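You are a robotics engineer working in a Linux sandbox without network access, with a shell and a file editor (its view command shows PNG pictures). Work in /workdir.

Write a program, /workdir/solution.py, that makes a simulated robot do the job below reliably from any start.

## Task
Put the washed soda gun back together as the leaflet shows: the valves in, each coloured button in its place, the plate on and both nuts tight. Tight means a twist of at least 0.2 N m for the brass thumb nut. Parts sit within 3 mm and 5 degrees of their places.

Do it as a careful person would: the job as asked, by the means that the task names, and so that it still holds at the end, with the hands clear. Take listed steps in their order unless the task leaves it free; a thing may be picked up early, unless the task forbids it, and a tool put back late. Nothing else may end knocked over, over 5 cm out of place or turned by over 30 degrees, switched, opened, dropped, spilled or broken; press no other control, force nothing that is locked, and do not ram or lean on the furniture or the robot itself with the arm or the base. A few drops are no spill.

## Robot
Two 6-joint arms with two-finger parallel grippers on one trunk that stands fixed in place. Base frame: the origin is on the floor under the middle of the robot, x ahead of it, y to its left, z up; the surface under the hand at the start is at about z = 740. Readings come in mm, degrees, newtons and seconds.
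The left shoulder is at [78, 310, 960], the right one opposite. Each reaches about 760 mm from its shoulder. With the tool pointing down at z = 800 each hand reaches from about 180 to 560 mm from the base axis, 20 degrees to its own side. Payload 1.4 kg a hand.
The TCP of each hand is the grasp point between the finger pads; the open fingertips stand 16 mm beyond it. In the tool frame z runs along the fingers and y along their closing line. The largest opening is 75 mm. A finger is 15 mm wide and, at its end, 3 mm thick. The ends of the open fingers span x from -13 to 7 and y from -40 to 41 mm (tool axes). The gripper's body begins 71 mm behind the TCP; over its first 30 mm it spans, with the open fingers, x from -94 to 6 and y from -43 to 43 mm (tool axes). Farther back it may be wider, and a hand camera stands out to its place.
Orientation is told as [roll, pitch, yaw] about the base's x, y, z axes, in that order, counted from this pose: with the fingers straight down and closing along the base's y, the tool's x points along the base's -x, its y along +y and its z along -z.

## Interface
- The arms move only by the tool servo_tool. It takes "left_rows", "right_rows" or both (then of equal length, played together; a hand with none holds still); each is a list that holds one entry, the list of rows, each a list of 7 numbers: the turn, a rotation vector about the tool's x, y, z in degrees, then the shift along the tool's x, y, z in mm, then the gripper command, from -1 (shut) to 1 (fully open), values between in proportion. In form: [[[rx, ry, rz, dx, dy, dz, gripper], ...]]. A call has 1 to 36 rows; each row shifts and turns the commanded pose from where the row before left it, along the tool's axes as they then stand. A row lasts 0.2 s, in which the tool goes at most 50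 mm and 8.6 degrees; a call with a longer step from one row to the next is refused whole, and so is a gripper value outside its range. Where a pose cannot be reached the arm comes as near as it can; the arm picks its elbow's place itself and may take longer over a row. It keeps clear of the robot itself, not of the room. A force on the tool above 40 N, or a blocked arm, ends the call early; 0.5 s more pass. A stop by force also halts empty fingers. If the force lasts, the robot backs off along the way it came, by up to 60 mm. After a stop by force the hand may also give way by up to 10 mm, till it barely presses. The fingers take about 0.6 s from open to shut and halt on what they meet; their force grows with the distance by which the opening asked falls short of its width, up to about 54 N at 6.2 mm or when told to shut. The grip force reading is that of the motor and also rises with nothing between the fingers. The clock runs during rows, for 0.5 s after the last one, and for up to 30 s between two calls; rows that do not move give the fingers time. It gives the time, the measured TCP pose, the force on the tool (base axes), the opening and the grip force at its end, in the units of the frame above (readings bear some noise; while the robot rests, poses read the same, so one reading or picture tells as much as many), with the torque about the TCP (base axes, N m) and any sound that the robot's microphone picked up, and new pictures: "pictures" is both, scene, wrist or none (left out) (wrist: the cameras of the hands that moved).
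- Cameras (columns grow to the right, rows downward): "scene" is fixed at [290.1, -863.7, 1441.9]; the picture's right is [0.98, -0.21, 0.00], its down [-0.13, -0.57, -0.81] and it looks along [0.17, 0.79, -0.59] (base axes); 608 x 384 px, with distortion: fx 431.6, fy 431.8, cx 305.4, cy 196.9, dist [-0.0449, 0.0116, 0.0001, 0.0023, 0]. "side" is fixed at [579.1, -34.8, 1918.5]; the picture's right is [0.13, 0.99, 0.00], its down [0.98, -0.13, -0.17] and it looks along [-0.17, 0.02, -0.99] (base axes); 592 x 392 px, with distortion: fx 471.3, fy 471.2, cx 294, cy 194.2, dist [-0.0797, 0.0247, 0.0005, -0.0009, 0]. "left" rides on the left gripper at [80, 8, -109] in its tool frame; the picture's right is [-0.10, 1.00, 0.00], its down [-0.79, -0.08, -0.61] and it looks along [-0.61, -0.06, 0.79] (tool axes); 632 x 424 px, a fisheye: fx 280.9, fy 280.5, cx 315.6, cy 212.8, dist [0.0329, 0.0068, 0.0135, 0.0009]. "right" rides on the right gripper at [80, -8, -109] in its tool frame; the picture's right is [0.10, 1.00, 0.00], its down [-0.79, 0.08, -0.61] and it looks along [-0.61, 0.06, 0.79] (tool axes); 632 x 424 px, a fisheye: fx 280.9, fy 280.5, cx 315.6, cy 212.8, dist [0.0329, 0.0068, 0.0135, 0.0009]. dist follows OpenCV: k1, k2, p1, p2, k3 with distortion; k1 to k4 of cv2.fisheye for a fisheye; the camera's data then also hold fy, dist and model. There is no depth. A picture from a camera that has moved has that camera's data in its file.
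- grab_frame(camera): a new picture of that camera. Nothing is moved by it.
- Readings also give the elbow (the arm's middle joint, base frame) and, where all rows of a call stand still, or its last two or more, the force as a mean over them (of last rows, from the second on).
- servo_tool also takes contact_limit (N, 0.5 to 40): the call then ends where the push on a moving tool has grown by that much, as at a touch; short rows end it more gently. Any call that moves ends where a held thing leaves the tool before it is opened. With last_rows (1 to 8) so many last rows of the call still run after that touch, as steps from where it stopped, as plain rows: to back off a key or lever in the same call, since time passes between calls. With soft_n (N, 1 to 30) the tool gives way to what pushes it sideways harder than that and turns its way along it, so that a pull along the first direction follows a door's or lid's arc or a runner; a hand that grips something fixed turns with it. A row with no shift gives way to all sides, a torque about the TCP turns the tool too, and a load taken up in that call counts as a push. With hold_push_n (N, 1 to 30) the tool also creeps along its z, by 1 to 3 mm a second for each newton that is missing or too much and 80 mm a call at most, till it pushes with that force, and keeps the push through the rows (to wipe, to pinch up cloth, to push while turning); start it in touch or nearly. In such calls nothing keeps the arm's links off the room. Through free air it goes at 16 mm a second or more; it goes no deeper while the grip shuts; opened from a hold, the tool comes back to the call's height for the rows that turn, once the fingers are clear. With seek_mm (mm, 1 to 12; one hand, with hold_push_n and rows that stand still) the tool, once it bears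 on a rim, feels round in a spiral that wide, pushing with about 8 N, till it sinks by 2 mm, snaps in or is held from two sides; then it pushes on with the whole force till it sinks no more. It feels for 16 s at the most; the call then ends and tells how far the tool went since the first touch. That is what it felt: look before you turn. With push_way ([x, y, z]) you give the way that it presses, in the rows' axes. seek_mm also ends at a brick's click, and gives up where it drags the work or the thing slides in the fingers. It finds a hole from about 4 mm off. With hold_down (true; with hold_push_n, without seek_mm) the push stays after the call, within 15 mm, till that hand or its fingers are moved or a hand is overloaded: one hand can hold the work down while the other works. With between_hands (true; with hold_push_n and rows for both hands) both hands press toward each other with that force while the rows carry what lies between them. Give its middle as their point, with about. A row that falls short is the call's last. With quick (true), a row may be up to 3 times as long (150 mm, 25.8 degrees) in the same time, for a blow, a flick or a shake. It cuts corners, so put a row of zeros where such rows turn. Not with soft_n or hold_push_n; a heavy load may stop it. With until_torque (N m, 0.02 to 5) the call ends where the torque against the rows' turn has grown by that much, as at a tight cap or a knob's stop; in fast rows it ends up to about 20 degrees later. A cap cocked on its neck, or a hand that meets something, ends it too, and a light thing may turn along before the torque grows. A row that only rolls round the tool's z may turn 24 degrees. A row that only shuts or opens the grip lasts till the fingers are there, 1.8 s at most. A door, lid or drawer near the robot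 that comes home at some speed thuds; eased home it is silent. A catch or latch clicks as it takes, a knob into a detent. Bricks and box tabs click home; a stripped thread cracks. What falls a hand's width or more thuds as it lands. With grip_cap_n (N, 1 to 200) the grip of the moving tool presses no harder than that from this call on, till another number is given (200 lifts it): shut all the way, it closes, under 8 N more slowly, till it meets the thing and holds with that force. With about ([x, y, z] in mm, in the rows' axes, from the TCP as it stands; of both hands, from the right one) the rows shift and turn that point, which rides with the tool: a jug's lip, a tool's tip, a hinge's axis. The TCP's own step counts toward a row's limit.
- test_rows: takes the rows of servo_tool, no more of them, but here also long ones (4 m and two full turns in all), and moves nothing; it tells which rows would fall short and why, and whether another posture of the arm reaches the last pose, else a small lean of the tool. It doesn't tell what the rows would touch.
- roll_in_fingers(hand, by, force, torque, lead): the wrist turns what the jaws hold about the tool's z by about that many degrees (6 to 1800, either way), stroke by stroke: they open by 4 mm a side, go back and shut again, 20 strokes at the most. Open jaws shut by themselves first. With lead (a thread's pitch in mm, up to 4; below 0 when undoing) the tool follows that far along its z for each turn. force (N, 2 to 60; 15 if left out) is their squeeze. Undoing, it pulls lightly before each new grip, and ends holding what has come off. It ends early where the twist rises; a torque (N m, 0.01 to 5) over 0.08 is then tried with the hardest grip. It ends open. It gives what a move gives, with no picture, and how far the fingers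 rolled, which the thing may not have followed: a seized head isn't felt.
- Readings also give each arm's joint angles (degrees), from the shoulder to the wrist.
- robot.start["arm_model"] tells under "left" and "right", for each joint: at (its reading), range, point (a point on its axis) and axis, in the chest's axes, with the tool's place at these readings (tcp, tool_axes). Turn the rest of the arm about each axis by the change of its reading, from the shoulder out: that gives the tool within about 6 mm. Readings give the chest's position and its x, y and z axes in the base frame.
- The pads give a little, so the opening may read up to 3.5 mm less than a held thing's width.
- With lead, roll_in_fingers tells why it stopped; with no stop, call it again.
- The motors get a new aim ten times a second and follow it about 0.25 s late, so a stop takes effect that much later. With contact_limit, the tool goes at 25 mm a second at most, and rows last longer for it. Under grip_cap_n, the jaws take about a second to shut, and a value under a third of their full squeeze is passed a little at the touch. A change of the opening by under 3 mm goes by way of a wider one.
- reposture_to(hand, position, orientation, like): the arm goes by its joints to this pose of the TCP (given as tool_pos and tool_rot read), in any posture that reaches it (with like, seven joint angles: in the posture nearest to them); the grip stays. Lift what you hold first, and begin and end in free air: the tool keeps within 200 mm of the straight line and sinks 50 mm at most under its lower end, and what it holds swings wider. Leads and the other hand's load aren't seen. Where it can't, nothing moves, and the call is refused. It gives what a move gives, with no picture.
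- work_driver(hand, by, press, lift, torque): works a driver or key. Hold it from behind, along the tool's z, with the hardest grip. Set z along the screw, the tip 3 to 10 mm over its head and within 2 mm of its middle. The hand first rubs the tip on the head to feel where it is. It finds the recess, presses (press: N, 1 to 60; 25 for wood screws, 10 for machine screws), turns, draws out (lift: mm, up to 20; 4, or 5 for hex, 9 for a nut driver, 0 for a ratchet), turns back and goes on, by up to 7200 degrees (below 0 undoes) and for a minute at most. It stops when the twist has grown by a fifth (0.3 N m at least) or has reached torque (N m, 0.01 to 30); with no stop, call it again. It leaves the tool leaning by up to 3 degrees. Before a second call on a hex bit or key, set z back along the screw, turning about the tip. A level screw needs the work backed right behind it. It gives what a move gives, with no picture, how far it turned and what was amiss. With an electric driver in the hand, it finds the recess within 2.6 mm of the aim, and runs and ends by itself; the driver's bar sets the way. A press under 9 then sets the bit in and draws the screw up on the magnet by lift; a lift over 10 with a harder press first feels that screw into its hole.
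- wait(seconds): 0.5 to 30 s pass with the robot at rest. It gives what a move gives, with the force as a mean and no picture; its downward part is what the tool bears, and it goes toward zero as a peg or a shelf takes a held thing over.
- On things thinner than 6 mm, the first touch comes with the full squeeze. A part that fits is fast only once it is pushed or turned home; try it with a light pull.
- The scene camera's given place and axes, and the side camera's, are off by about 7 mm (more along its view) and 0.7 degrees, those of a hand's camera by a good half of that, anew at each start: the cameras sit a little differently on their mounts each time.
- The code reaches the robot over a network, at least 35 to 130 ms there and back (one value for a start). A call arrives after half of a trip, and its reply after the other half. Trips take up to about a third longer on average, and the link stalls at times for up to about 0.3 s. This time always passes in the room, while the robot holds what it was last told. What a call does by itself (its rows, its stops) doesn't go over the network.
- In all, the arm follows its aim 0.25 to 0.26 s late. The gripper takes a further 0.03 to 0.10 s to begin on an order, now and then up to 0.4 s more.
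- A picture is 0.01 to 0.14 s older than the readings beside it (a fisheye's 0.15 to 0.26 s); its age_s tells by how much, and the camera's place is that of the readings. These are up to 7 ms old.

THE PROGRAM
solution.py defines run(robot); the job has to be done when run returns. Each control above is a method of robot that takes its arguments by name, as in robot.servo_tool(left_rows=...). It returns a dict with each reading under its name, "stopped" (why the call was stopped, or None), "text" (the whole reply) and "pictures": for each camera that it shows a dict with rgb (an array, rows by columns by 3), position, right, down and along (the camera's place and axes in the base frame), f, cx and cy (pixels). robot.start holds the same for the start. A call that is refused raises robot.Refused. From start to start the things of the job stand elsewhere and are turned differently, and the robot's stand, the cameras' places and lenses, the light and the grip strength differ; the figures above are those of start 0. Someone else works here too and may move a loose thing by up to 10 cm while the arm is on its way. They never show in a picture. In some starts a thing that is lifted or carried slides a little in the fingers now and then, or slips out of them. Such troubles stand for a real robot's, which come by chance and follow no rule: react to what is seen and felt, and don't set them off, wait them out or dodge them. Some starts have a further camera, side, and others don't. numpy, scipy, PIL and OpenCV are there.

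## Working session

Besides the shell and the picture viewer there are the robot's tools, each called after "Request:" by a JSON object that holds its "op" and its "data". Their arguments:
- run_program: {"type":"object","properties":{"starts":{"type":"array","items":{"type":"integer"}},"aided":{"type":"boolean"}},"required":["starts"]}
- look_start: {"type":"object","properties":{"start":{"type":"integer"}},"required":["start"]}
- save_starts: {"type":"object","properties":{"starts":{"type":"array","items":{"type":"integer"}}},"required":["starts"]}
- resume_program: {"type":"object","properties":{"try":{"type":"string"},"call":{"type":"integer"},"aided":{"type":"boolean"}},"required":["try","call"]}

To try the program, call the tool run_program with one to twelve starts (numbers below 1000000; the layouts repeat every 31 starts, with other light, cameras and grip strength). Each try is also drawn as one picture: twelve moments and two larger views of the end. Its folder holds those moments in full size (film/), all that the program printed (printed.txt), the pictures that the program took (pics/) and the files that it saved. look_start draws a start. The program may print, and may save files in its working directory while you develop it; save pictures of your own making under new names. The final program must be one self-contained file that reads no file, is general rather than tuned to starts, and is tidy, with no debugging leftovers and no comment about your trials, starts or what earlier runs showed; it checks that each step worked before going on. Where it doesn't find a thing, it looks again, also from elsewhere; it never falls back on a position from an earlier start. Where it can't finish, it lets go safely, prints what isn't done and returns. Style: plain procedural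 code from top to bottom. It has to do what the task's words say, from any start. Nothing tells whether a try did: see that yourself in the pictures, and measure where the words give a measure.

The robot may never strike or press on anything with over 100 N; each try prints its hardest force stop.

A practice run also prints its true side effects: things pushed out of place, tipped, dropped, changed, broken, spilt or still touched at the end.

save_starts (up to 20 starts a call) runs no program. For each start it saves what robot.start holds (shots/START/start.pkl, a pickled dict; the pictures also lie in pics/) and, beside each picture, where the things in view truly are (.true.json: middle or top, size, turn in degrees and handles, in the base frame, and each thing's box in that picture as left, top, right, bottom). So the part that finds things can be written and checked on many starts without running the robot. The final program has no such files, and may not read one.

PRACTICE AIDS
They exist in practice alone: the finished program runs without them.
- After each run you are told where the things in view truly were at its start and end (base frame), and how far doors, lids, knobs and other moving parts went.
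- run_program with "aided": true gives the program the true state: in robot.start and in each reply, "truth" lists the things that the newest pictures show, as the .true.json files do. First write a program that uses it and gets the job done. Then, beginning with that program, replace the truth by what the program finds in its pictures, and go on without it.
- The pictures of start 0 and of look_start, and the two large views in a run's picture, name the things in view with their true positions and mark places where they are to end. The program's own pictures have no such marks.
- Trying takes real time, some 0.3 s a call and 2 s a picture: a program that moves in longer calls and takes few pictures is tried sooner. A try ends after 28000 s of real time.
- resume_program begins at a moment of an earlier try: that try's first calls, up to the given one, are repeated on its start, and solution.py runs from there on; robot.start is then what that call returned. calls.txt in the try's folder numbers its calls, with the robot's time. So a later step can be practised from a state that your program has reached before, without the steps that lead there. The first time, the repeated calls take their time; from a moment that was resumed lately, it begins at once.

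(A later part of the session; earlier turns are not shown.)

Request:
{"op": "run_program", "data": {"starts": [6,7,30,24,19,9,23,10,12,16,11,29], "aided": true}}

```text
start 6: the program ran to its end; ended at 290 s after 97 calls; force stops 0; side effects: none; picture: runs/029_start6/film.png
truly, at the start (base frame, mm): soda gun body middle [590.0, -19.0, 804.0], turned -174.0 degrees; gun valve middle [637.0, 344.0, 753.0], turned 95.0 degrees; blue gun button middle [554.0, -348.0, 748.0], turned -142.0 degrees; gun valve middle [510.0, 228.0, 763.0], turned 56.0 degrees; brown gun button middle [576.0, -127.0, 758.0], turned 10.0 degrees; gun valve middle [630.0, 311.0, 763.0], turned 115.0 degrees; yellow gun button middle [416.0, -118.0, 758.0], turned 130.0 degrees; gun valve middle [612.0, 99.0, 763.0], turned -152.0 degrees; green gun button middle [542.0, -188.0, 758.0], turned -35.0 degrees; gun valve middle [683.0, 254.0, 753.0], turned -90.0 degrees; red gun button middle [387.0, -222.0, 758.0], turned 109.0 degrees; gun valve middle [391.0, 253.0, 763.0], turned 164.0 degrees; orange gun button middle [504.0, -132.0, 758.0], turned 115.0 degrees; button plate middle [443.0, 157.0, 761.0], turned -90.0 degrees; brass thumb nut middle [454.0, -232.0, 761.0], turned -132.0 degrees; brass thumb nut middle [387.0, -72.0, 761.0], turned -98.0 degrees
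truly, at the end (base frame, mm): soda gun body middle [559.0, -64.0, 805.0], turned -168.0 degrees; gun valve middle [637.0, 344.0, 753.0], turned 95.0 degrees; blue gun button middle [554.0, -348.0, 748.0], turned -142.0 degrees; gun valve middle [509.0, 228.0, 763.0], turned 56.0 degrees; brown gun button middle [575.0, -127.0, 758.0], turned 10.0 degrees; gun valve middle [629.0, 311.0, 763.0], turned 115.0 degrees; yellow gun button middle [503.0, -275.0, 758.0], turned 91.0 degrees; gun valve middle [612.0, 99.0, 763.0], turned -152.0 degrees; green gun button middle [541.0, -188.0, 758.0], turned -35.0 degrees; gun valve middle [683.0, 254.0, 753.0], turned -90.0 degrees; red gun button middle [386.0, -222.0, 758.0], turned 109.0 degrees; gun valve middle [390.0, 253.0, 763.0], turned 164.0 degrees; orange gun button middle [503.0, -132.0, 758.0], turned 115.0 degrees; button plate middle [443.0, 157.0, 761.0], turned -90.0 degrees; brass thumb nut middle [453.0, -232.0, 761.0], turned -132.0 degrees; brass thumb nut middle [461.0, 303.0, 761.0], turned -47.0 degrees
valve 1: stopped in row 13 (right hand): the arm was blocked; the commanded pose is now the measured one
valve 1: stopped in row 13 (right hand): the arm was blocked; the commanded pose is now the measured one
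valve 1: stopped in row 13 (right hand): the arm was blocked; the commanded pose is now the measured one
not done: valve 1, valve 2, valve 3, valve 4, valve 5, valve 6, blue button, brown button, yellow button, green button, red button, orange button, plate, nut 1, tightening nut 1, nut 2, tightening nut 2

start 7: the program ran to its end; ended at 462 s after 140 calls; force stops 0; side effects: none; picture: runs/029_start7/film.png
truly, at the start (base frame, mm): soda gun body middle [602.0, 35.0, 803.0], turned 5.0 degrees; blue gun button middle [437.0, -266.0, 758.0], turned -54.0 degrees; gun valve middle [370.0, 270.0, 763.0], turned 164.0 degrees; brown gun button middle [522.0, -74.0, 758.0], turned -49.0 degrees; gun valve middle [497.0, 160.0, 763.0], turned -138.0 degrees; yellow gun button middle [322.0, -249.0, 758.0], turned -138.0 degrees; gun valve middle [450.0, 249.0, 763.0], turned 76.0 degrees; green gun button middle [406.0, -101.0, 758.0], turned 60.0 degrees; gun valve middle [370.0, 50.0, 763.0], turned -81.0 degrees; red gun button middle [443.0, -225.0, 758.0], turned -43.0 degrees; gun valve middle [495.0, 121.0, 763.0], turned 125.0 degrees; orange gun button middle [323.0, -163.0, 758.0], turned -84.0 degrees; button plate middle [389.0, 156.0, 761.0], turned -91.0 degrees; brass thumb nut middle [635.0, -70.0, 751.0], turned 120.0 degrees; brass thumb nut middle [396.0, -215.0, 761.0], turned -66.0 degrees; door lever middle [89.0, 672.0, 1021.0], turned to -0.0 degrees (shut 0.0, open 40.0)
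truly, at the end (base frame, mm): soda gun body middle [604.0, 67.0, 803.0], turned 54.0 degrees; gun valve middle [613.0, 174.0, 752.0], turned 19.0 degrees; blue gun button middle [437.0, -267.0, 758.0], turned -54.0 degrees; gun valve middle [370.0, 270.0, 763.0], turned 164.0 degrees; brown gun button middle [522.0, -74.0, 758.0], turned -49.0 degrees; gun valve middle [497.0, 160.0, 763.0], turned -138.0 degrees; yellow gun button middle [322.0, -249.0, 758.0], turned -138.0 degrees; gun valve middle [450.0, 249.0, 763.0], turned 76.0 degrees; green gun button middle [367.0, -280.0, 758.0], turned 29.0 degrees; gun valve middle [446.0, -160.0, 763.0], turned -109.0 degrees; red gun button middle [443.0, -225.0, 758.0], turned -43.0 degrees; gun valve middle [389.0, -137.0, 763.0], turned 94.0 degrees; orange gun button middle [323.0, -163.0, 758.0], turned -84.0 degrees; button plate middle [389.0, 156.0, 761.0], turned -91.0 degrees; brass thumb nut middle [635.0, -70.0, 751.0], turned 120.0 degrees; brass thumb nut middle [396.0, -215.0, 761.0], turned -66.0 degrees
truly, parts that move: door lever turns from 0 (shut) to 40 (open) degrees: -0 at the start, -0 to -0 on the way, -0 at the end
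valve 1: stopped in row 14 (left hand): the arm was blocked; the commanded pose is now the measured one
valve 1: stopped in row 13 (left hand): the arm was blocked; the commanded pose is now the measured one
valve 1: stopped in row 13 (left hand): the held thing left the tool; the commanded pose is now the measured one
not done: valve 1, valve 2, valve 3, valve 4, valve 5, valve 6, blue button, brown button, yellow button, green button, red button, orange button, plate, nut 1, tightening nut 1, nut 2, tightening nut 2

start 30: the program ran to its end; ended at 428 s after 146 calls; force stops 0; side effects: none; picture: runs/029_start30/film.png
truly, at the start (base frame, mm): soda gun body middle [573.0, -36.0, 804.0], turned 167.0 degrees; gun valve middle [594.0, 318.0, 763.0], turned 136.0 degrees; blue gun button middle [429.0, -226.0, 758.0], turned -138.0 degrees; gun valve middle [409.0, 14.0, 763.0], turned 135.0 degrees; brown gun button middle [309.0, -131.0, 748.0], turned 167.0 degrees; gun valve middle [444.0, 292.0, 763.0], turned 92.0 degrees; yellow gun button middle [352.0, -229.0, 758.0], turned 112.0 degrees; gun valve middle [513.0, 88.0, 763.0], turned -125.0 degrees; green gun button middle [322.0, -85.0, 758.0], turned 10.0 degrees; gun valve middle [450.0, 73.0, 763.0], turned 142.0 degrees; red gun button middle [487.0, -142.0, 758.0], turned -9.0 degrees; gun valve middle [516.0, 325.0, 763.0], turned -87.0 degrees; orange gun button middle [385.0, -42.0, 758.0], turned -35.0 degrees; button plate middle [400.0, 155.0, 761.0], turned -90.0 degrees; brass thumb nut middle [632.0, 84.0, 751.0], turned -103.0 degrees; brass thumb nut middle [528.0, -279.0, 761.0], turned -6.0 degrees
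truly, at the end (base frame, mm): soda gun body middle [574.0, -49.0, 804.0], turned 165.0 degrees; gun valve middle [594.0, 318.0, 763.0], turned 136.0 degrees; blue gun button middle [429.0, -226.0, 758.0], turned -138.0 degrees; gun valve middle [388.0, -278.0, 763.0], turned 126.0 degrees; brown gun button middle [454.0, -412.0, 749.0], turned 54.0 degrees; gun valve middle [444.0, 292.0, 763.0], turned 92.0 degrees; yellow gun button middle [352.0, -229.0, 758.0], turned 112.0 degrees; gun valve middle [513.0, 88.0, 763.0], turned -125.0 degrees; green gun button middle [411.0, 380.0, 748.0], turned 85.0 degrees; gun valve middle [450.0, 73.0, 763.0], turned 142.0 degrees; red gun button middle [346.0, 299.0, 758.0], turned 39.0 degrees; gun valve middle [516.0, 325.0, 763.0], turned -87.0 degrees; orange gun button middle [450.0, -278.0, 758.0], turned -76.0 degrees; button plate middle [400.0, 155.0, 761.0], turned -90.0 degrees; brass thumb nut middle [632.0, 84.0, 751.0], turned -103.0 degrees; brass thumb nut middle [528.0, -279.0, 761.0], turned -6.0 degrees
valve 1: stopped in row 1 (right hand): the held thing left the tool; the commanded pose is now the measured one
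valve 1: stopped in row 12 (right hand): the arm was blocked; the commanded pose is now the measured one
valve 1: stopped in row 12 (right hand): the arm was blocked; the commanded pose is now the measured one
not done: valve 1, valve 2, valve 3, valve 4, valve 5, valve 6, blue button, brown button, yellow button, green button, red button, orange button, plate, nut 1, tightening nut 1, nut 2, tightening nut 2

start 24: the program ran to its end; ended at 325 s after 105 calls; force stops 0; side effects: none; picture: runs/029_start24/film.png
truly, at the start (base frame, mm): soda gun body middle [621.0, -6.0, 803.0], turned -4.0 degrees; gun valve middle [582.0, 295.0, 763.0], turned 147.0 degrees; blue gun button middle [370.0, -170.0, 758.0], turned 126.0 degrees; gun valve middle [442.0, 346.0, 763.0], turned 3.0 degrees; brown gun button middle [308.0, -157.0, 748.0], turned -131.0 degrees; gun valve middle [608.0, -89.0, 763.0], turned 161.0 degrees; yellow gun button middle [474.0, -293.0, 749.0], turned -3.0 degrees; gun valve middle [649.0, 350.0, 753.0], turned -24.0 degrees; green gun button middle [450.0, -125.0, 758.0], turned 93.0 degrees; gun valve middle [354.0, 50.0, 763.0], turned -110.0 degrees; red gun button middle [571.0, -113.0, 758.0], turned 63.0 degrees; gun valve middle [633.0, 88.0, 753.0], turned 13.0 degrees; orange gun button middle [325.0, -64.0, 758.0], turned 113.0 degrees; button plate middle [400.0, 205.0, 761.0], turned -90.0 degrees; brass thumb nut middle [439.0, 96.0, 761.0], turned 62.0 degrees; brass thumb nut middle [429.0, 27.0, 761.0], turned -144.0 degrees
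truly, at the end (base frame, mm): soda gun body middle [639.0, 40.0, 802.0], turned 1.0 degrees; gun valve middle [582.0, 295.0, 763.0], turned 147.0 degrees; blue gun button middle [370.0, -170.0, 758.0], turned 126.0 degrees; gun valve middle [442.0, 346.0, 763.0], turned 3.0 degrees; brown gun button middle [308.0, -157.0, 748.0], turned -131.0 degrees; gun valve middle [608.0, -89.0, 763.0], turned 161.0 degrees; yellow gun button middle [474.0, -293.0, 749.0], turned -3.0 degrees; gun valve middle [649.0, 350.0, 753.0], turned -24.0 degrees; green gun button middle [450.0, -125.0, 758.0], turned 93.0 degrees; gun valve middle [490.0, -196.0, 763.0], turned -142.0 degrees; red gun button middle [571.0, -113.0, 758.0], turned 63.0 degrees; gun valve middle [639.0, 94.0, 746.0], turned -61.0 degrees; orange gun button middle [325.0, -64.0, 758.0], turned 113.0 degrees; button plate middle [400.0, 205.0, 761.0], turned -90.0 degrees; brass thumb nut middle [410.0, -236.0, 761.0], turned 43.0 degrees; brass thumb nut middle [367.0, 341.0, 761.0], turned -114.0 degrees
valve 1: a nut is not as it was
valve 1: stopped in row 14 (left hand): the arm was blocked; the commanded pose is now the measured one
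valve 1: stopped in row 14 (left hand): the arm was blocked; the commanded pose is now the measured one
not done: valve 1, valve 2, valve 3, valve 4, valve 5, valve 6, blue button, brown button, yellow button, green button, red button, orange button, plate, nut 1, tightening nut 1, nut 2, tightening nut 2

start 19: the program ran to its end; ended at 392 s after 125 calls; force stops 0; side effects: none; picture: runs/029_start19/film.png
truly, at the start (base frame, mm): soda gun body middle [628.0, 30.0, 803.0], turned -1.0 degrees; gun valve middle [446.0, 22.0, 763.0], turned -138.0 degrees; blue gun button middle [335.0, -53.0, 758.0], turned 40.0 degrees; gun valve middle [521.0, 113.0, 763.0], turned 65.0 degrees; brown gun button middle [641.0, -96.0, 748.0], turned -40.0 degrees; gun valve middle [584.0, 352.0, 753.0], turned -117.0 degrees; yellow gun button middle [429.0, -315.0, 758.0], turned 144.0 degrees; gun valve middle [594.0, 269.0, 763.0], turned 2.0 degrees; green gun button middle [406.0, -107.0, 758.0], turned 10.0 degrees; gun valve middle [491.0, 363.0, 753.0], turned -132.0 degrees; red gun button middle [641.0, -48.0, 748.0], turned -129.0 degrees; gun valve middle [373.0, 64.0, 763.0], turned -70.0 degrees; orange gun button middle [432.0, -173.0, 758.0], turned -43.0 degrees; button plate middle [400.0, 155.0, 761.0], turned -90.0 degrees; brass thumb nut middle [388.0, -226.0, 761.0], turned 64.0 degrees; brass thumb nut middle [588.0, -336.0, 751.0], turned 170.0 degrees
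truly, at the end (base frame, mm): soda gun body middle [652.0, -75.0, 808.0], turned 52.0 degrees; gun valve middle [514.0, -237.0, 763.0], turned -176.0 degrees; blue gun button middle [456.0, -237.0, 758.0], turned -3.0 degrees; brown gun button middle [654.0, -111.0, 748.0], turned -30.0 degrees; yellow gun button middle [429.0, -315.0, 758.0], turned 144.0 degrees; gun valve middle [594.0, 269.0, 763.0], turned 2.0 degrees; green gun button middle [495.0, -178.0, 758.0], turned 4.0 degrees; red gun button middle [674.0, -90.0, 748.0], turned -117.0 degrees; gun valve middle [373.0, 64.0, 763.0], turned -70.0 degrees; orange gun button middle [432.0, -173.0, 758.0], turned -43.0 degrees; button plate middle [400.0, 155.0, 761.0], turned -90.0 degrees; brass thumb nut middle [388.0, -226.0, 761.0], turned 64.0 degrees; brass thumb nut middle [588.0, -336.0, 751.0], turned 170.0 degrees
truly, parts that move: door lever turns from 0 (shut) to 40 (open) degrees: -0 at the start, -0 to -0 on the way, -0 at the end
valve 1: a button is not as it was
valve 1: stopped in row 14 (left hand): the held thing left the tool; the commanded pose is now the measured one
valve 1: stopped in row 14 (right hand): the arm was blocked; the commanded pose is now the measured one
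not done: valve 1, valve 2, valve 3, valve 4, valve 5, valve 6, blue button, brown button, yellow button, green button, red button, orange button, plate, nut 1, tightening nut 1, nut 2, tightening nut 2

start 9: the program ran to its end; ended at 320 s after 110 calls; force stops 1, the hardest at 40 N; side effects: none; picture: runs/029_start9/film.png
truly, at the start (base frame, mm): soda gun body middle [515.0, 158.0, 804.0], turned -174.0 degrees; gun valve middle [288.0, 63.0, 763.0], turned 48.0 degrees; blue gun button middle [442.0, -85.0, 758.0], turned -73.0 degrees; gun valve middle [524.0, 387.0, 753.0], turned 79.0 degrees; brown gun button middle [424.0, 61.0, 758.0], turned -158.0 degrees; gun valve middle [340.0, -63.0, 763.0], turned 115.0 degrees; yellow gun button middle [246.0, -45.0, 758.0], turned 60.0 degrees; gun valve middle [350.0, 113.0, 763.0], turned 100.0 degrees; green gun button middle [299.0, 18.0, 758.0], turned 110.0 degrees; gun valve middle [381.0, 358.0, 763.0], turned 71.0 degrees; red gun button middle [506.0, -133.0, 758.0], turned -52.0 degrees; gun valve middle [484.0, -49.0, 763.0], turned 171.0 degrees; orange gun button middle [228.0, 86.0, 758.0], turned 112.0 degrees; button plate middle [300.0, 205.0, 761.0], turned -90.0 degrees; brass thumb nut middle [517.0, 42.0, 761.0], turned 104.0 degrees; brass thumb nut middle [294.0, -267.0, 761.0], turned 55.0 degrees
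truly, at the end (base frame, mm): soda gun body middle [412.0, 272.0, 821.0], turned 163.0 degrees; gun valve middle [288.0, 63.0, 763.0], turned 48.0 degrees; blue gun button middle [442.0, -85.0, 758.0], turned -73.0 degrees; gun valve middle [524.0, 387.0, 753.0], turned 79.0 degrees; brown gun button middle [416.0, -181.0, 758.0], turned 166.0 degrees; gun valve middle [358.0, -201.0, 763.0], turned 88.0 degrees; yellow gun button middle [246.0, -45.0, 758.0], turned 60.0 degrees; gun valve middle [476.0, -319.0, 753.0], turned 56.0 degrees; green gun button middle [416.0, -240.0, 758.0], turned 57.0 degrees; gun valve middle [381.0, 358.0, 763.0], turned 71.0 degrees; red gun button middle [506.0, -133.0, 758.0], turned -52.0 degrees; gun valve middle [484.0, -49.0, 763.0], turned 171.0 degrees; orange gun button middle [228.0, 86.0, 758.0], turned 112.0 degrees; button plate middle [260.0, 199.0, 758.0], turned -44.0 degrees; brass thumb nut middle [473.0, -202.0, 761.0], turned 87.0 degrees; brass thumb nut middle [294.0, -267.0, 761.0], turned 55.0 degrees
valve 1: stopped in row 31 (left hand): the arm was blocked; the commanded pose is now the measured one
valve 1: stopped in row 10 (left hand): the force on the tool passed its limit at 40 N (the readings are from after the stop); the commanded pose is now the measured one
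valve 1: there is no good place to look from
not done: valve 1, valve 2, valve 3, valve 4, valve 5, valve 6, blue button, brown button, yellow button, green button, red button, orange button, plate, nut 1, tightening nut 1, nut 2, tightening nut 2

start 23: the program ran to its end; ended at 1072 s after 228 calls; force stops 0; side effects: none; picture: runs/029_start23/film.png
truly, at the start (base frame, mm): soda gun body middle [523.0, 85.0, 803.0], turned 134.0 degrees; gun valve middle [539.0, 233.0, 753.0], turned -105.0 degrees; blue gun button middle [353.0, -183.0, 758.0], turned -176.0 degrees; gun valve middle [414.0, 421.0, 753.0], turned -16.0 degrees; brown gun button middle [411.0, -292.0, 748.0], turned -5.0 degrees; gun valve middle [247.0, 82.0, 763.0], turned -169.0 degrees; yellow gun button middle [367.0, 57.0, 758.0], turned -11.0 degrees; gun valve middle [355.0, 400.0, 753.0], turned 36.0 degrees; green gun button middle [363.0, -324.0, 748.0], turned -82.0 degrees; gun valve middle [508.0, 236.0, 763.0], turned 24.0 degrees; red gun button middle [324.0, -231.0, 758.0], turned -140.0 degrees; gun valve middle [543.0, 372.0, 753.0], turned 175.0 degrees; orange gun button middle [200.0, 135.0, 748.0], turned -118.0 degrees; button plate middle [300.0, 205.0, 761.0], turned -90.0 degrees; brass thumb nut middle [472.0, -126.0, 761.0], turned 38.0 degrees; brass thumb nut middle [509.0, -249.0, 761.0], turned -98.0 degrees
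truly, at the end (base frame, mm): soda gun body middle [585.0, 148.0, 801.0], turned 179.0 degrees; gun valve middle [674.0, 339.0, 746.0], turned 157.0 degrees; blue gun button middle [353.0, -183.0, 758.0], turned -176.0 degrees; gun valve middle [414.0, 421.0, 753.0], turned -16.0 degrees; brown gun button middle [411.0, -292.0, 748.0], turned -5.0 degrees; gun valve middle [247.0, 82.0, 763.0], turned -169.0 degrees; yellow gun button middle [484.0, -203.0, 758.0], turned -40.0 degrees; gun valve middle [355.0, 400.0, 753.0], turned 36.0 degrees; green gun button middle [363.0, -324.0, 748.0], turned -82.0 degrees; gun valve middle [533.0, 256.0, 746.0], turned -172.0 degrees; red gun button middle [324.0, -231.0, 758.0], turned -140.0 degrees; gun valve middle [543.0, 372.0, 753.0], turned 175.0 degrees; orange gun button middle [200.0, 135.0, 748.0], turned -118.0 degrees; button plate middle [300.0, 205.0, 761.0], turned -90.0 degrees; brass thumb nut middle [425.0, -221.0, 761.0], turned 33.0 degrees; brass thumb nut middle [509.0, -249.0, 761.0], turned -98.0 degrees
valve 1: stopped in row 12 (left hand): the arm was blocked; the commanded pose is now the measured one
valve 1: stopped in row 14 (left hand): the arm was blocked; the commanded pose is now the measured one
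valve 1: the gun is not where it was
not done: valve 1, valve 2, valve 3, valve 4, valve 5, valve 6, blue button, brown button, yellow button, green button, red button, orange button, plate, nut 1, tightening nut 1, nut 2, tightening nut 2

start 10: the program ran to its end; ended at 420 s after 127 calls; force stops 0; side effects: none; picture: runs/029_start10/film.png
truly, at the start (base frame, mm): soda gun body middle [576.0, 64.0, 804.0], turned -12.0 degrees; gun valve middle [607.0, 247.0, 763.0], turned -172.0 degrees; blue gun button middle [403.0, 76.0, 758.0], turned 57.0 degrees; gun valve middle [335.0, 91.0, 763.0], turned 13.0 degrees; brown gun button middle [610.0, -65.0, 758.0], turned 31.0 degrees; gun valve middle [363.0, 9.0, 763.0], turned -43.0 degrees; yellow gun button middle [384.0, -243.0, 758.0], turned 72.0 degrees; gun valve middle [416.0, 22.0, 763.0], turned 100.0 degrees; green gun button middle [488.0, -336.0, 748.0], turned 25.0 degrees; gun valve middle [644.0, 323.0, 753.0], turned -35.0 degrees; red gun button middle [504.0, -80.0, 758.0], turned -114.0 degrees; gun valve middle [313.0, 160.0, 753.0], turned 44.0 degrees; orange gun button middle [613.0, -234.0, 758.0], turned 76.0 degrees; button plate middle [400.0, 205.0, 761.0], turned -90.0 degrees; brass thumb nut middle [450.0, -321.0, 751.0], turned 127.0 degrees; brass thumb nut middle [507.0, -168.0, 761.0], turned 17.0 degrees
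truly, at the end (base frame, mm): soda gun body middle [560.0, 84.0, 804.0], turned -19.0 degrees; gun valve middle [607.0, 247.0, 763.0], turned -172.0 degrees; blue gun button middle [417.0, -163.0, 758.0], turned 50.0 degrees; gun valve middle [477.0, -242.0, 763.0], turned -42.0 degrees; brown gun button middle [610.0, -65.0, 758.0], turned 31.0 degrees; gun valve middle [361.0, 356.0, 763.0], turned 18.0 degrees; yellow gun button middle [384.0, -243.0, 758.0], turned 72.0 degrees; gun valve middle [459.0, 356.0, 763.0], turned 133.0 degrees; green gun button middle [488.0, -336.0, 748.0], turned 25.0 degrees; gun valve middle [644.0, 323.0, 753.0], turned -35.0 degrees; red gun button middle [504.0, -80.0, 758.0], turned -114.0 degrees; gun valve middle [512.0, 115.0, 834.0], turned 54.0 degrees; orange gun button middle [613.0, -234.0, 758.0], turned 76.0 degrees; button plate middle [400.0, 205.0, 761.0], turned -90.0 degrees; brass thumb nut middle [450.0, -321.0, 751.0], turned 127.0 degrees; brass thumb nut middle [507.0, -168.0, 761.0], turned 17.0 degrees
valve 1: stopped in row 16 (left hand): the arm was blocked; the commanded pose is now the measured one
capped 1

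start 12: the program ran to its end; ended at 483 s after 154 calls; force stops 0; side effects: none; picture: runs/029_start12/film.png
truly, at the start (base frame, mm): soda gun body middle [588.0, 7.0, 802.0], turned 20.0 degrees; gun valve middle [568.0, 175.0, 763.0], turned -1.0 degrees; blue gun button middle [390.0, -197.0, 758.0], turned 127.0 degrees; gun valve middle [491.0, 369.0, 753.0], turned -135.0 degrees; brown gun button middle [255.0, -79.0, 748.0], turned -52.0 degrees; gun valve middle [343.0, 280.0, 763.0], turned -21.0 degrees; yellow gun button middle [410.0, -44.0, 758.0], turned -165.0 degrees; gun valve middle [278.0, 110.0, 763.0], turned -54.0 degrees; green gun button middle [338.0, -251.0, 758.0], turned -27.0 degrees; gun valve middle [385.0, 1.0, 763.0], turned 153.0 degrees; red gun button middle [416.0, 41.0, 758.0], turned -50.0 degrees; gun valve middle [601.0, 260.0, 753.0], turned 160.0 degrees; orange gun button middle [432.0, -138.0, 758.0], turned 153.0 degrees; button plate middle [350.0, 155.0, 761.0], turned -90.0 degrees; brass thumb nut middle [282.0, -238.0, 761.0], turned -45.0 degrees; brass thumb nut middle [393.0, -370.0, 751.0], turned -125.0 degrees
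truly, at the end (base frame, mm): soda gun body middle [637.0, -221.0, 800.0], turned 48.0 degrees; gun valve middle [568.0, 175.0, 763.0], turned -1.0 degrees; blue gun button middle [390.0, -197.0, 758.0], turned 127.0 degrees; gun valve middle [491.0, 369.0, 753.0], turned -135.0 degrees; brown gun button middle [255.0, -79.0, 748.0], turned -52.0 degrees; gun valve middle [343.0, 280.0, 763.0], turned -21.0 degrees; yellow gun button middle [401.0, -295.0, 758.0], turned 177.0 degrees; gun valve middle [278.0, 110.0, 763.0], turned -54.0 degrees; green gun button middle [338.0, -251.0, 758.0], turned -27.0 degrees; gun valve middle [461.0, -273.0, 763.0], turned 110.0 degrees; red gun button middle [458.0, 124.0, 758.0], turned -61.0 degrees; gun valve middle [601.0, 260.0, 753.0], turned 160.0 degrees; orange gun button middle [398.0, 304.0, 758.0], turned -156.0 degrees; button plate middle [350.0, 155.0, 761.0], turned -90.0 degrees; brass thumb nut middle [282.0, -238.0, 761.0], turned -45.0 degrees; brass thumb nut middle [393.0, -370.0, 751.0], turned -125.0 degrees
valve 1: stopped in row 16 (right hand): the arm was blocked; the commanded pose is now the measured one
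valve 1: stopped in row 15 (right hand): the arm was blocked; the commanded pose is now the measured one
valve 1: stopped in row 14 (right hand): the arm was blocked; the commanded pose is now the measured one
not done: valve 1, valve 2, valve 3, valve 4, valve 5, valve 6, blue button, brown button, yellow button, green button, red button, orange button, plate, nut 1, tightening nut 1, nut 2, tightening nut 2

start 16: the program ran to its end; ended at 384 s after 99 calls; force stops 0; side effects: none; picture: runs/029_start16/film.png
truly, at the start (base frame, mm): soda gun body middle [495.0, 74.0, 805.0], turned -74.0 degrees; gun valve middle [362.0, 181.0, 763.0], turned 138.0 degrees; blue gun button middle [429.0, -177.0, 758.0], turned 11.0 degrees; gun valve middle [539.0, 308.0, 753.0], turned -69.0 degrees; brown gun button middle [444.0, -309.0, 748.0], turned 164.0 degrees; gun valve middle [331.0, 55.0, 763.0], turned -14.0 degrees; yellow gun button middle [267.0, -80.0, 758.0], turned 37.0 degrees; gun valve middle [284.0, 34.0, 763.0], turned 40.0 degrees; green gun button middle [314.0, -271.0, 758.0], turned 88.0 degrees; gun valve middle [482.0, 300.0, 763.0], turned -51.0 degrees; red gun button middle [225.0, 13.0, 758.0], turned -176.0 degrees; gun valve middle [305.0, 367.0, 763.0], turned 13.0 degrees; orange gun button middle [497.0, -181.0, 758.0], turned -73.0 degrees; button plate middle [300.0, 205.0, 761.0], turned -90.0 degrees; brass thumb nut middle [372.0, -117.0, 761.0], turned -171.0 degrees; brass thumb nut middle [333.0, -218.0, 761.0], turned 64.0 degrees
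truly, at the end (base frame, mm): soda gun body middle [621.0, 79.0, 800.0], turned -20.0 degrees; gun valve middle [362.0, 181.0, 763.0], turned 138.0 degrees; blue gun button middle [429.0, -177.0, 758.0], turned 11.0 degrees; gun valve middle [539.0, 308.0, 753.0], turned -69.0 degrees; brown gun button middle [444.0, -309.0, 748.0], turned 164.0 degrees; gun valve middle [446.0, -239.0, 763.0], turned -71.0 degrees; yellow gun button middle [267.0, -80.0, 758.0], turned 37.0 degrees; gun valve middle [284.0, 34.0, 763.0], turned 40.0 degrees; green gun button middle [314.0, -271.0, 758.0], turned 88.0 degrees; gun valve middle [482.0, 300.0, 763.0], turned -51.0 degrees; red gun button middle [225.0, 13.0, 758.0], turned -176.0 degrees; gun valve middle [305.0, 367.0, 763.0], turned 13.0 degrees; orange gun button middle [497.0, -181.0, 758.0], turned -73.0 degrees; button plate middle [300.0, 205.0, 761.0], turned -90.0 degrees; brass thumb nut middle [372.0, -117.0, 761.0], turned -171.0 degrees; brass thumb nut middle [333.0, -218.0, 761.0], turned 64.0 degrees
valve 1: stopped in row 17 (left hand): the arm was blocked; the commanded pose is now the measured one
valve 1: stopped in row 15 (left hand): the arm was blocked; the commanded pose is now the measured one
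valve 1: the gun is not where it was
not done: valve 1, valve 2, valve 3, valve 4, valve 5, valve 6, blue button, brown button, yellow button, green button, red button, orange button, plate, nut 1, tightening nut 1, nut 2, tightening nut 2

start 11: the program ran to its end; ended at 410 s after 126 calls; force stops 0; side effects: none; picture: runs/029_start11/film.png
truly, at the start (base frame, mm): soda gun body middle [548.0, 69.0, 805.0], turned 93.0 degrees; gun valve middle [406.0, 155.0, 763.0], turned 69.0 degrees; blue gun button middle [334.0, -170.0, 758.0], turned 28.0 degrees; gun valve middle [388.0, 44.0, 763.0], turned 31.0 degrees; brown gun button middle [507.0, -180.0, 758.0], turned 157.0 degrees; gun valve middle [589.0, 369.0, 753.0], turned 168.0 degrees; yellow gun button middle [445.0, 23.0, 758.0], turned 165.0 degrees; gun valve middle [328.0, 330.0, 763.0], turned -163.0 degrees; green gun button middle [353.0, -39.0, 758.0], turned -161.0 degrees; gun valve middle [343.0, 69.0, 763.0], turned -78.0 degrees; red gun button middle [366.0, -271.0, 758.0], turned 65.0 degrees; gun valve middle [415.0, 357.0, 763.0], turned 96.0 degrees; orange gun button middle [293.0, 183.0, 758.0], turned -60.0 degrees; button plate middle [350.0, 205.0, 761.0], turned -90.0 degrees; brass thumb nut middle [310.0, -107.0, 761.0], turned 15.0 degrees; brass thumb nut middle [455.0, -192.0, 761.0], turned 92.0 degrees
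truly, at the end (base frame, mm): soda gun body middle [600.0, -52.0, 801.0], turned 98.0 degrees; gun valve middle [406.0, 155.0, 763.0], turned 69.0 degrees; blue gun button middle [334.0, -170.0, 758.0], turned 28.0 degrees; gun valve middle [377.0, 320.0, 763.0], turned 65.0 degrees; brown gun button middle [507.0, -180.0, 758.0], turned 157.0 degrees; gun valve middle [589.0, 369.0, 753.0], turned 168.0 degrees; yellow gun button middle [496.0, -238.0, 758.0], turned 121.0 degrees; gun valve middle [328.0, 330.0, 763.0], turned -163.0 degrees; green gun button middle [398.0, -219.0, 758.0], turned 173.0 degrees; gun valve middle [479.0, 181.0, 763.0], turned -58.0 degrees; red gun button middle [366.0, -271.0, 758.0], turned 65.0 degrees; gun valve middle [415.0, 357.0, 763.0], turned 96.0 degrees; orange gun button middle [293.0, 183.0, 758.0], turned -60.0 degrees; button plate middle [350.0, 205.0, 761.0], turned -90.0 degrees; brass thumb nut middle [310.0, -107.0, 761.0], turned 15.0 degrees; brass thumb nut middle [455.0, -192.0, 761.0], turned 92.0 degrees
valve 1: stopped in row 13 (right hand): the arm was blocked; the commanded pose is now the measured one
valve 1: the fingers did not shut on the thing as they should
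valve 1: the gun is not where it was
not done: valve 1, valve 2, valve 3, valve 4, valve 5, valve 6, blue button, brown button, yellow button, green button, red button, orange button, plate, nut 1, tightening nut 1, nut 2, tightening nut 2

start 29: the program ran to its end; ended at 515 s after 135 calls; force stops 0; side effects: none; picture: runs/029_start29/film.png
truly, at the start (base frame, mm): soda gun body middle [547.0, -172.0, 804.0], turned 122.0 degrees; gun valve middle [299.0, 397.0, 763.0], turned 44.0 degrees; blue gun button middle [357.0, 156.0, 758.0], turned 97.0 degrees; gun valve middle [393.0, 44.0, 763.0], turned -176.0 degrees; brown gun button middle [554.0, 215.0, 748.0], turned 52.0 degrees; gun valve middle [410.0, 198.0, 763.0], turned 142.0 degrees; yellow gun button middle [483.0, 93.0, 758.0], turned -97.0 degrees; gun valve middle [422.0, 154.0, 763.0], turned 118.0 degrees; green gun button middle [656.0, 61.0, 758.0], turned 4.0 degrees; gun valve middle [243.0, 98.0, 763.0], turned -78.0 degrees; red gun button middle [386.0, -7.0, 758.0], turned 0.0 degrees; gun valve middle [388.0, 129.0, 763.0], turned 40.0 degrees; orange gun button middle [433.0, 113.0, 758.0], turned -28.0 degrees; button plate middle [279.0, 145.0, 761.0], turned -45.0 degrees; brass thumb nut middle [637.0, 220.0, 751.0], turned 163.0 degrees; brass thumb nut middle [438.0, 15.0, 761.0], turned -39.0 degrees
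truly, at the end (base frame, mm): soda gun body middle [668.0, -193.0, 801.0], turned 54.0 degrees; gun valve middle [299.0, 397.0, 763.0], turned 44.0 degrees; blue gun button middle [357.0, 156.0, 758.0], turned 97.0 degrees; gun valve middle [483.0, 198.0, 763.0], turned -155.0 degrees; brown gun button middle [554.0, 215.0, 748.0], turned 52.0 degrees; gun valve middle [410.0, 198.0, 763.0], turned 142.0 degrees; yellow gun button middle [483.0, 93.0, 758.0], turned -97.0 degrees; gun valve middle [422.0, 154.0, 763.0], turned 118.0 degrees; green gun button middle [656.0, 61.0, 758.0], turned 4.0 degrees; gun valve middle [243.0, 98.0, 763.0], turned -78.0 degrees; red gun button middle [424.0, 257.0, 758.0], turned 43.0 degrees; gun valve middle [388.0, 130.0, 763.0], turned 40.0 degrees; orange gun button middle [433.0, 113.0, 758.0], turned -28.0 degrees; button plate middle [279.0, 145.0, 761.0], turned -45.0 degrees; brass thumb nut middle [637.0, 220.0, 751.0], turned 163.0 degrees; brass thumb nut middle [403.0, 397.0, 751.0], turned 18.0 degrees
valve 1: stopped in row 13 (right hand): the arm was blocked; the commanded pose is now the measured one
valve 1: stopped in row 13 (right hand): the arm was blocked; the commanded pose is now the measured one
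valve 1: the gun is not where it was
not done: valve 1, valve 2, valve 3, valve 4, valve 5, valve 6, blue button, brown button, yellow button, green button, red button, orange button, plate, nut 1, tightening nut 1, nut 2, tightening nut 2
```

```bash
cd /workdir; for s in 6 12 16; do echo == $s; grep -n "drag \|slack\|pull\|blocked\|take command\|gun guess\|dragged" runs/029_start$s/log.txt | head -14 | sed 's/  */ /g' | cut -c1-220; done
```

```text
== 6
1:1/1 . 1 l 0 [ 257.4 470.7 1011.2] off [ 0.1 0.1 -1.5] F [0.0, 0.7, 0.1] Mz -0.02 w 75.2 take command
2:2/1 . 2 r 0 [ 266.4 -454.9 1009.9] off [ 0. 0. -1.4] F [-1.6, -0.5, -1.1] Mz 0.02 w 75.2 take command
113:84/27 drag 13.12 1 [-180. 0. 0.] to [430.76 -24.27 838. ] -178.43 blockers 1
147:142/31 . 46 r 37 [540.4 -41.3 869.6] off [ 500. 258.8 -839.6] F [-10.5, -3.9, -3.7] Mz -0.1 w 5.5 stopped in row 13 (right hand): the arm was blocked; the commanded pose is now the measured one ('stops so far', 1)
148:143/31 . 47 r 0 [539.1 -43.2 867.1] off [ -0. -4.6 -10.4] F [-2.1, 0.8, 1.1] Mz -0.02 w 5.4 take command ('stops so far', 1)
149:143/31 PRINT valve 1: stopped in row 13 (right hand): the arm was blocked; the commanded pose is now the measured one
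190:190/41 drag 12.47 1 [-173.87 46.59 0. ] to [424.74 -2.94 838. ] 169.23 blockers 0
197:205/41 . 64 r 36 [539.9 -58.7 879.7] off [ 499.5 241.4 -829.5] F [-13.8, -7.9, -10.4] Mz -0.08 w 5.3 stopped in row 13 (right hand): the arm was blocked; the commanded pose is now the measured one ('stops so far', 2)
198:206/41 . 65 r 0 [532.3 -61.8 869.4] off [ -6.4 -5.8 -17.9] F [4.9, 3.2, -0.7] Mz -0.03 w 5.2 take command ('stops so far', 2)
199:206/41 PRINT valve 1: stopped in row 13 (right hand): the arm was blocked; the commanded pose is now the measured one
240:240/49 drag 13.08 1 [-164.21 44. 0. ] to [430.2 -25.04 838. ] 171.58 blockers 1
277:282/52 . 93 r 36 [529.4 -75. 874.7] off [ 489. 225.1 -834.5] F [-6.9, -3.9, -11.2] Mz 0.03 w 5.4 stopped in row 13 (right hand): the arm was blocked; the commanded pose is now the measured one ('stops so far', 3)
278:283/52 . 94 r 0 [524.1 -76.8 867.6] off [ -4.2 -4.6 -14.4] F [5.6, 2.5, 0.5] Mz -0.03 w 5.2 take command ('stops so far', 3)
279:283/52 PRINT valve 1: stopped in row 13 (right hand): the arm was blocked; the commanded pose is now the measured one
== 12
1:1/1 . 1 l 0 [ 269.5 451. 1011.3] off [-0.1 0.1 -1.5] F [-0.2, 0.4, 0.7] Mz 0.03 w 75.0 take command
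2:2/1 . 2 r 0 [ 282. -175.7 1013.3] off [-0. -0. -1.4] F [0.4, -0.5, -1.2] Mz -0.03 w 75.0 take command
115:82/29 drag 4.2 0 [-144.89 38.82 0. ] to [420.53 14.12 838. ] 1.68 blockers 3
218:202/44 . 71 r 38 [ 566. -131.1 927.8] off [ 511.1 169.3 -781.2] F [-5.8, -0.4, -12.8] Mz 0.09 w 5.5 stopped in row 16 (right hand): the arm was blocked; the commanded pose is now the measured one ('stops so far', 1)
219:202/44 . 72 r 0 [ 540.3 -139.9 884.7] off [-31.8 -16.2 -51.7] F [3.5, 0.5, -9.6] Mz 0.0 w 5.3 take command ('stops so far', 1)
220:202/44 PRINT valve 1: stopped in row 16 (right hand): the arm was blocked; the commanded pose is now the measured one
257:235/53 drag 3.93 0 [-173.21 100. 0. ] to [418.22 -50.57 838. ] -7.99 blockers 2
338:329/60 . 118 r 38 [ 575.5 -212.1 904.5] off [ 520.5 88.3 -804.5] F [-2.5, 1.0, -12.0] Mz 0.08 w 4.7 stopped in row 15 (right hand): the arm was blocked; the commanded pose is now the measured one ('stops so far', 2)
339:330/60 . 119 r 0 [ 554.6 -214.4 868.7] off [-28.4 -8.8 -43.9] F [-5.1, -0.9, -10.4] Mz 0.04 w 4.9 take command ('stops so far', 2)
340:330/60 PRINT valve 1: stopped in row 15 (right hand): the arm was blocked; the commanded pose is now the measured one
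472:460/136 drag 3.93 0 [-169.71 169.71 0. ] to [440.88 -60.17 838. ] -15.1 blockers 0
479:476/137 . 150 r 37 [ 586.7 -276.9 889.6] off [ 531.8 23.5 -819.5] F [-9.4, 0.0, -14.9] Mz 0.08 w 5.5 stopped in row 14 (right hand): the arm was blocked; the commanded pose is now the measured one ('stops so far', 3)
480:477/137 . 151 r 0 [ 574.4 -283.3 868.4] off [-20.9 -11.9 -29. ] F [-2.1, -1.3, -5.2] Mz -0.06 w 5.2 take command ('stops so far', 3)
481:477/137 PRINT valve 1: stopped in row 14 (right hand): the arm was blocked; the commanded pose is now the measured one
== 16
1:1/1 . 1 l 0 [ 293.5 156.7 1013.8] off [ 0.2 0.2 -1.6] F [-0.1, -0.2, -0.7] Mz -0.01 w 75.2 take command
2:2/1 . 2 r 0 [ 259.4 -85.8 1012.7] off [ 0.1 0.1 -1.8] F [0.5, 1.0, 0.9] Mz 0.02 w 74.9 take command
116:104/31 drag 3.1 1 [-77.94 -45. 0. ] to [431.89 54.12 838. ] -107.06 blockers 0
124:138/32 . 36 l 38 [545.6 90.1 948.3] off [ 491.2 -207.9 -760.4] F [0.3, 2.4, -14.4] Mz -0.04 w 5.4 stopped in row 17 (left hand): the arm was blocked; the commanded pose is now the measured one ('stops so far', 1)
125:139/32 . 37 l 0 [552.5 97.9 942.2] off [ -5.5 15.1 -20.1] F [7.4, -0.6, -1.6] Mz -0.07 w 5.4 take command ('stops so far', 1)
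126:139/32 PRINT valve 1: stopped in row 17 (left hand): the arm was blocked; the commanded pose is now the measured one
137:149/38 drag 3.5 0 [-173.21 -100. 0. ] to [426.12 10.47 838. ] 9.57 blockers 1
186:211/43 . 64 l 38 [558.5 98.9 914.5] off [ 504. -199.2 -794.2] F [-11.6, 2.3, -12.8] Mz -0.1 w 5.0 stopped in row 15 (left hand): the arm was blocked; the commanded pose is now the measured one ('stops so far', 2)
187:212/43 . 65 l 0 [534.2 107.8 872.8] off [-37.3 16.1 -54.2] F [-4.0, 1.1, -11.1] Mz -0.07 w 5.1 take command ('stops so far', 2)
188:212/43 PRINT valve 1: stopped in row 15 (left hand): the arm was blocked; the commanded pose is now the measured one
336:368/145 drag 2.68 0 [-147.22 -85. 0. ] to [426.84 33.09 838. ] 7.19 blockers 0
```

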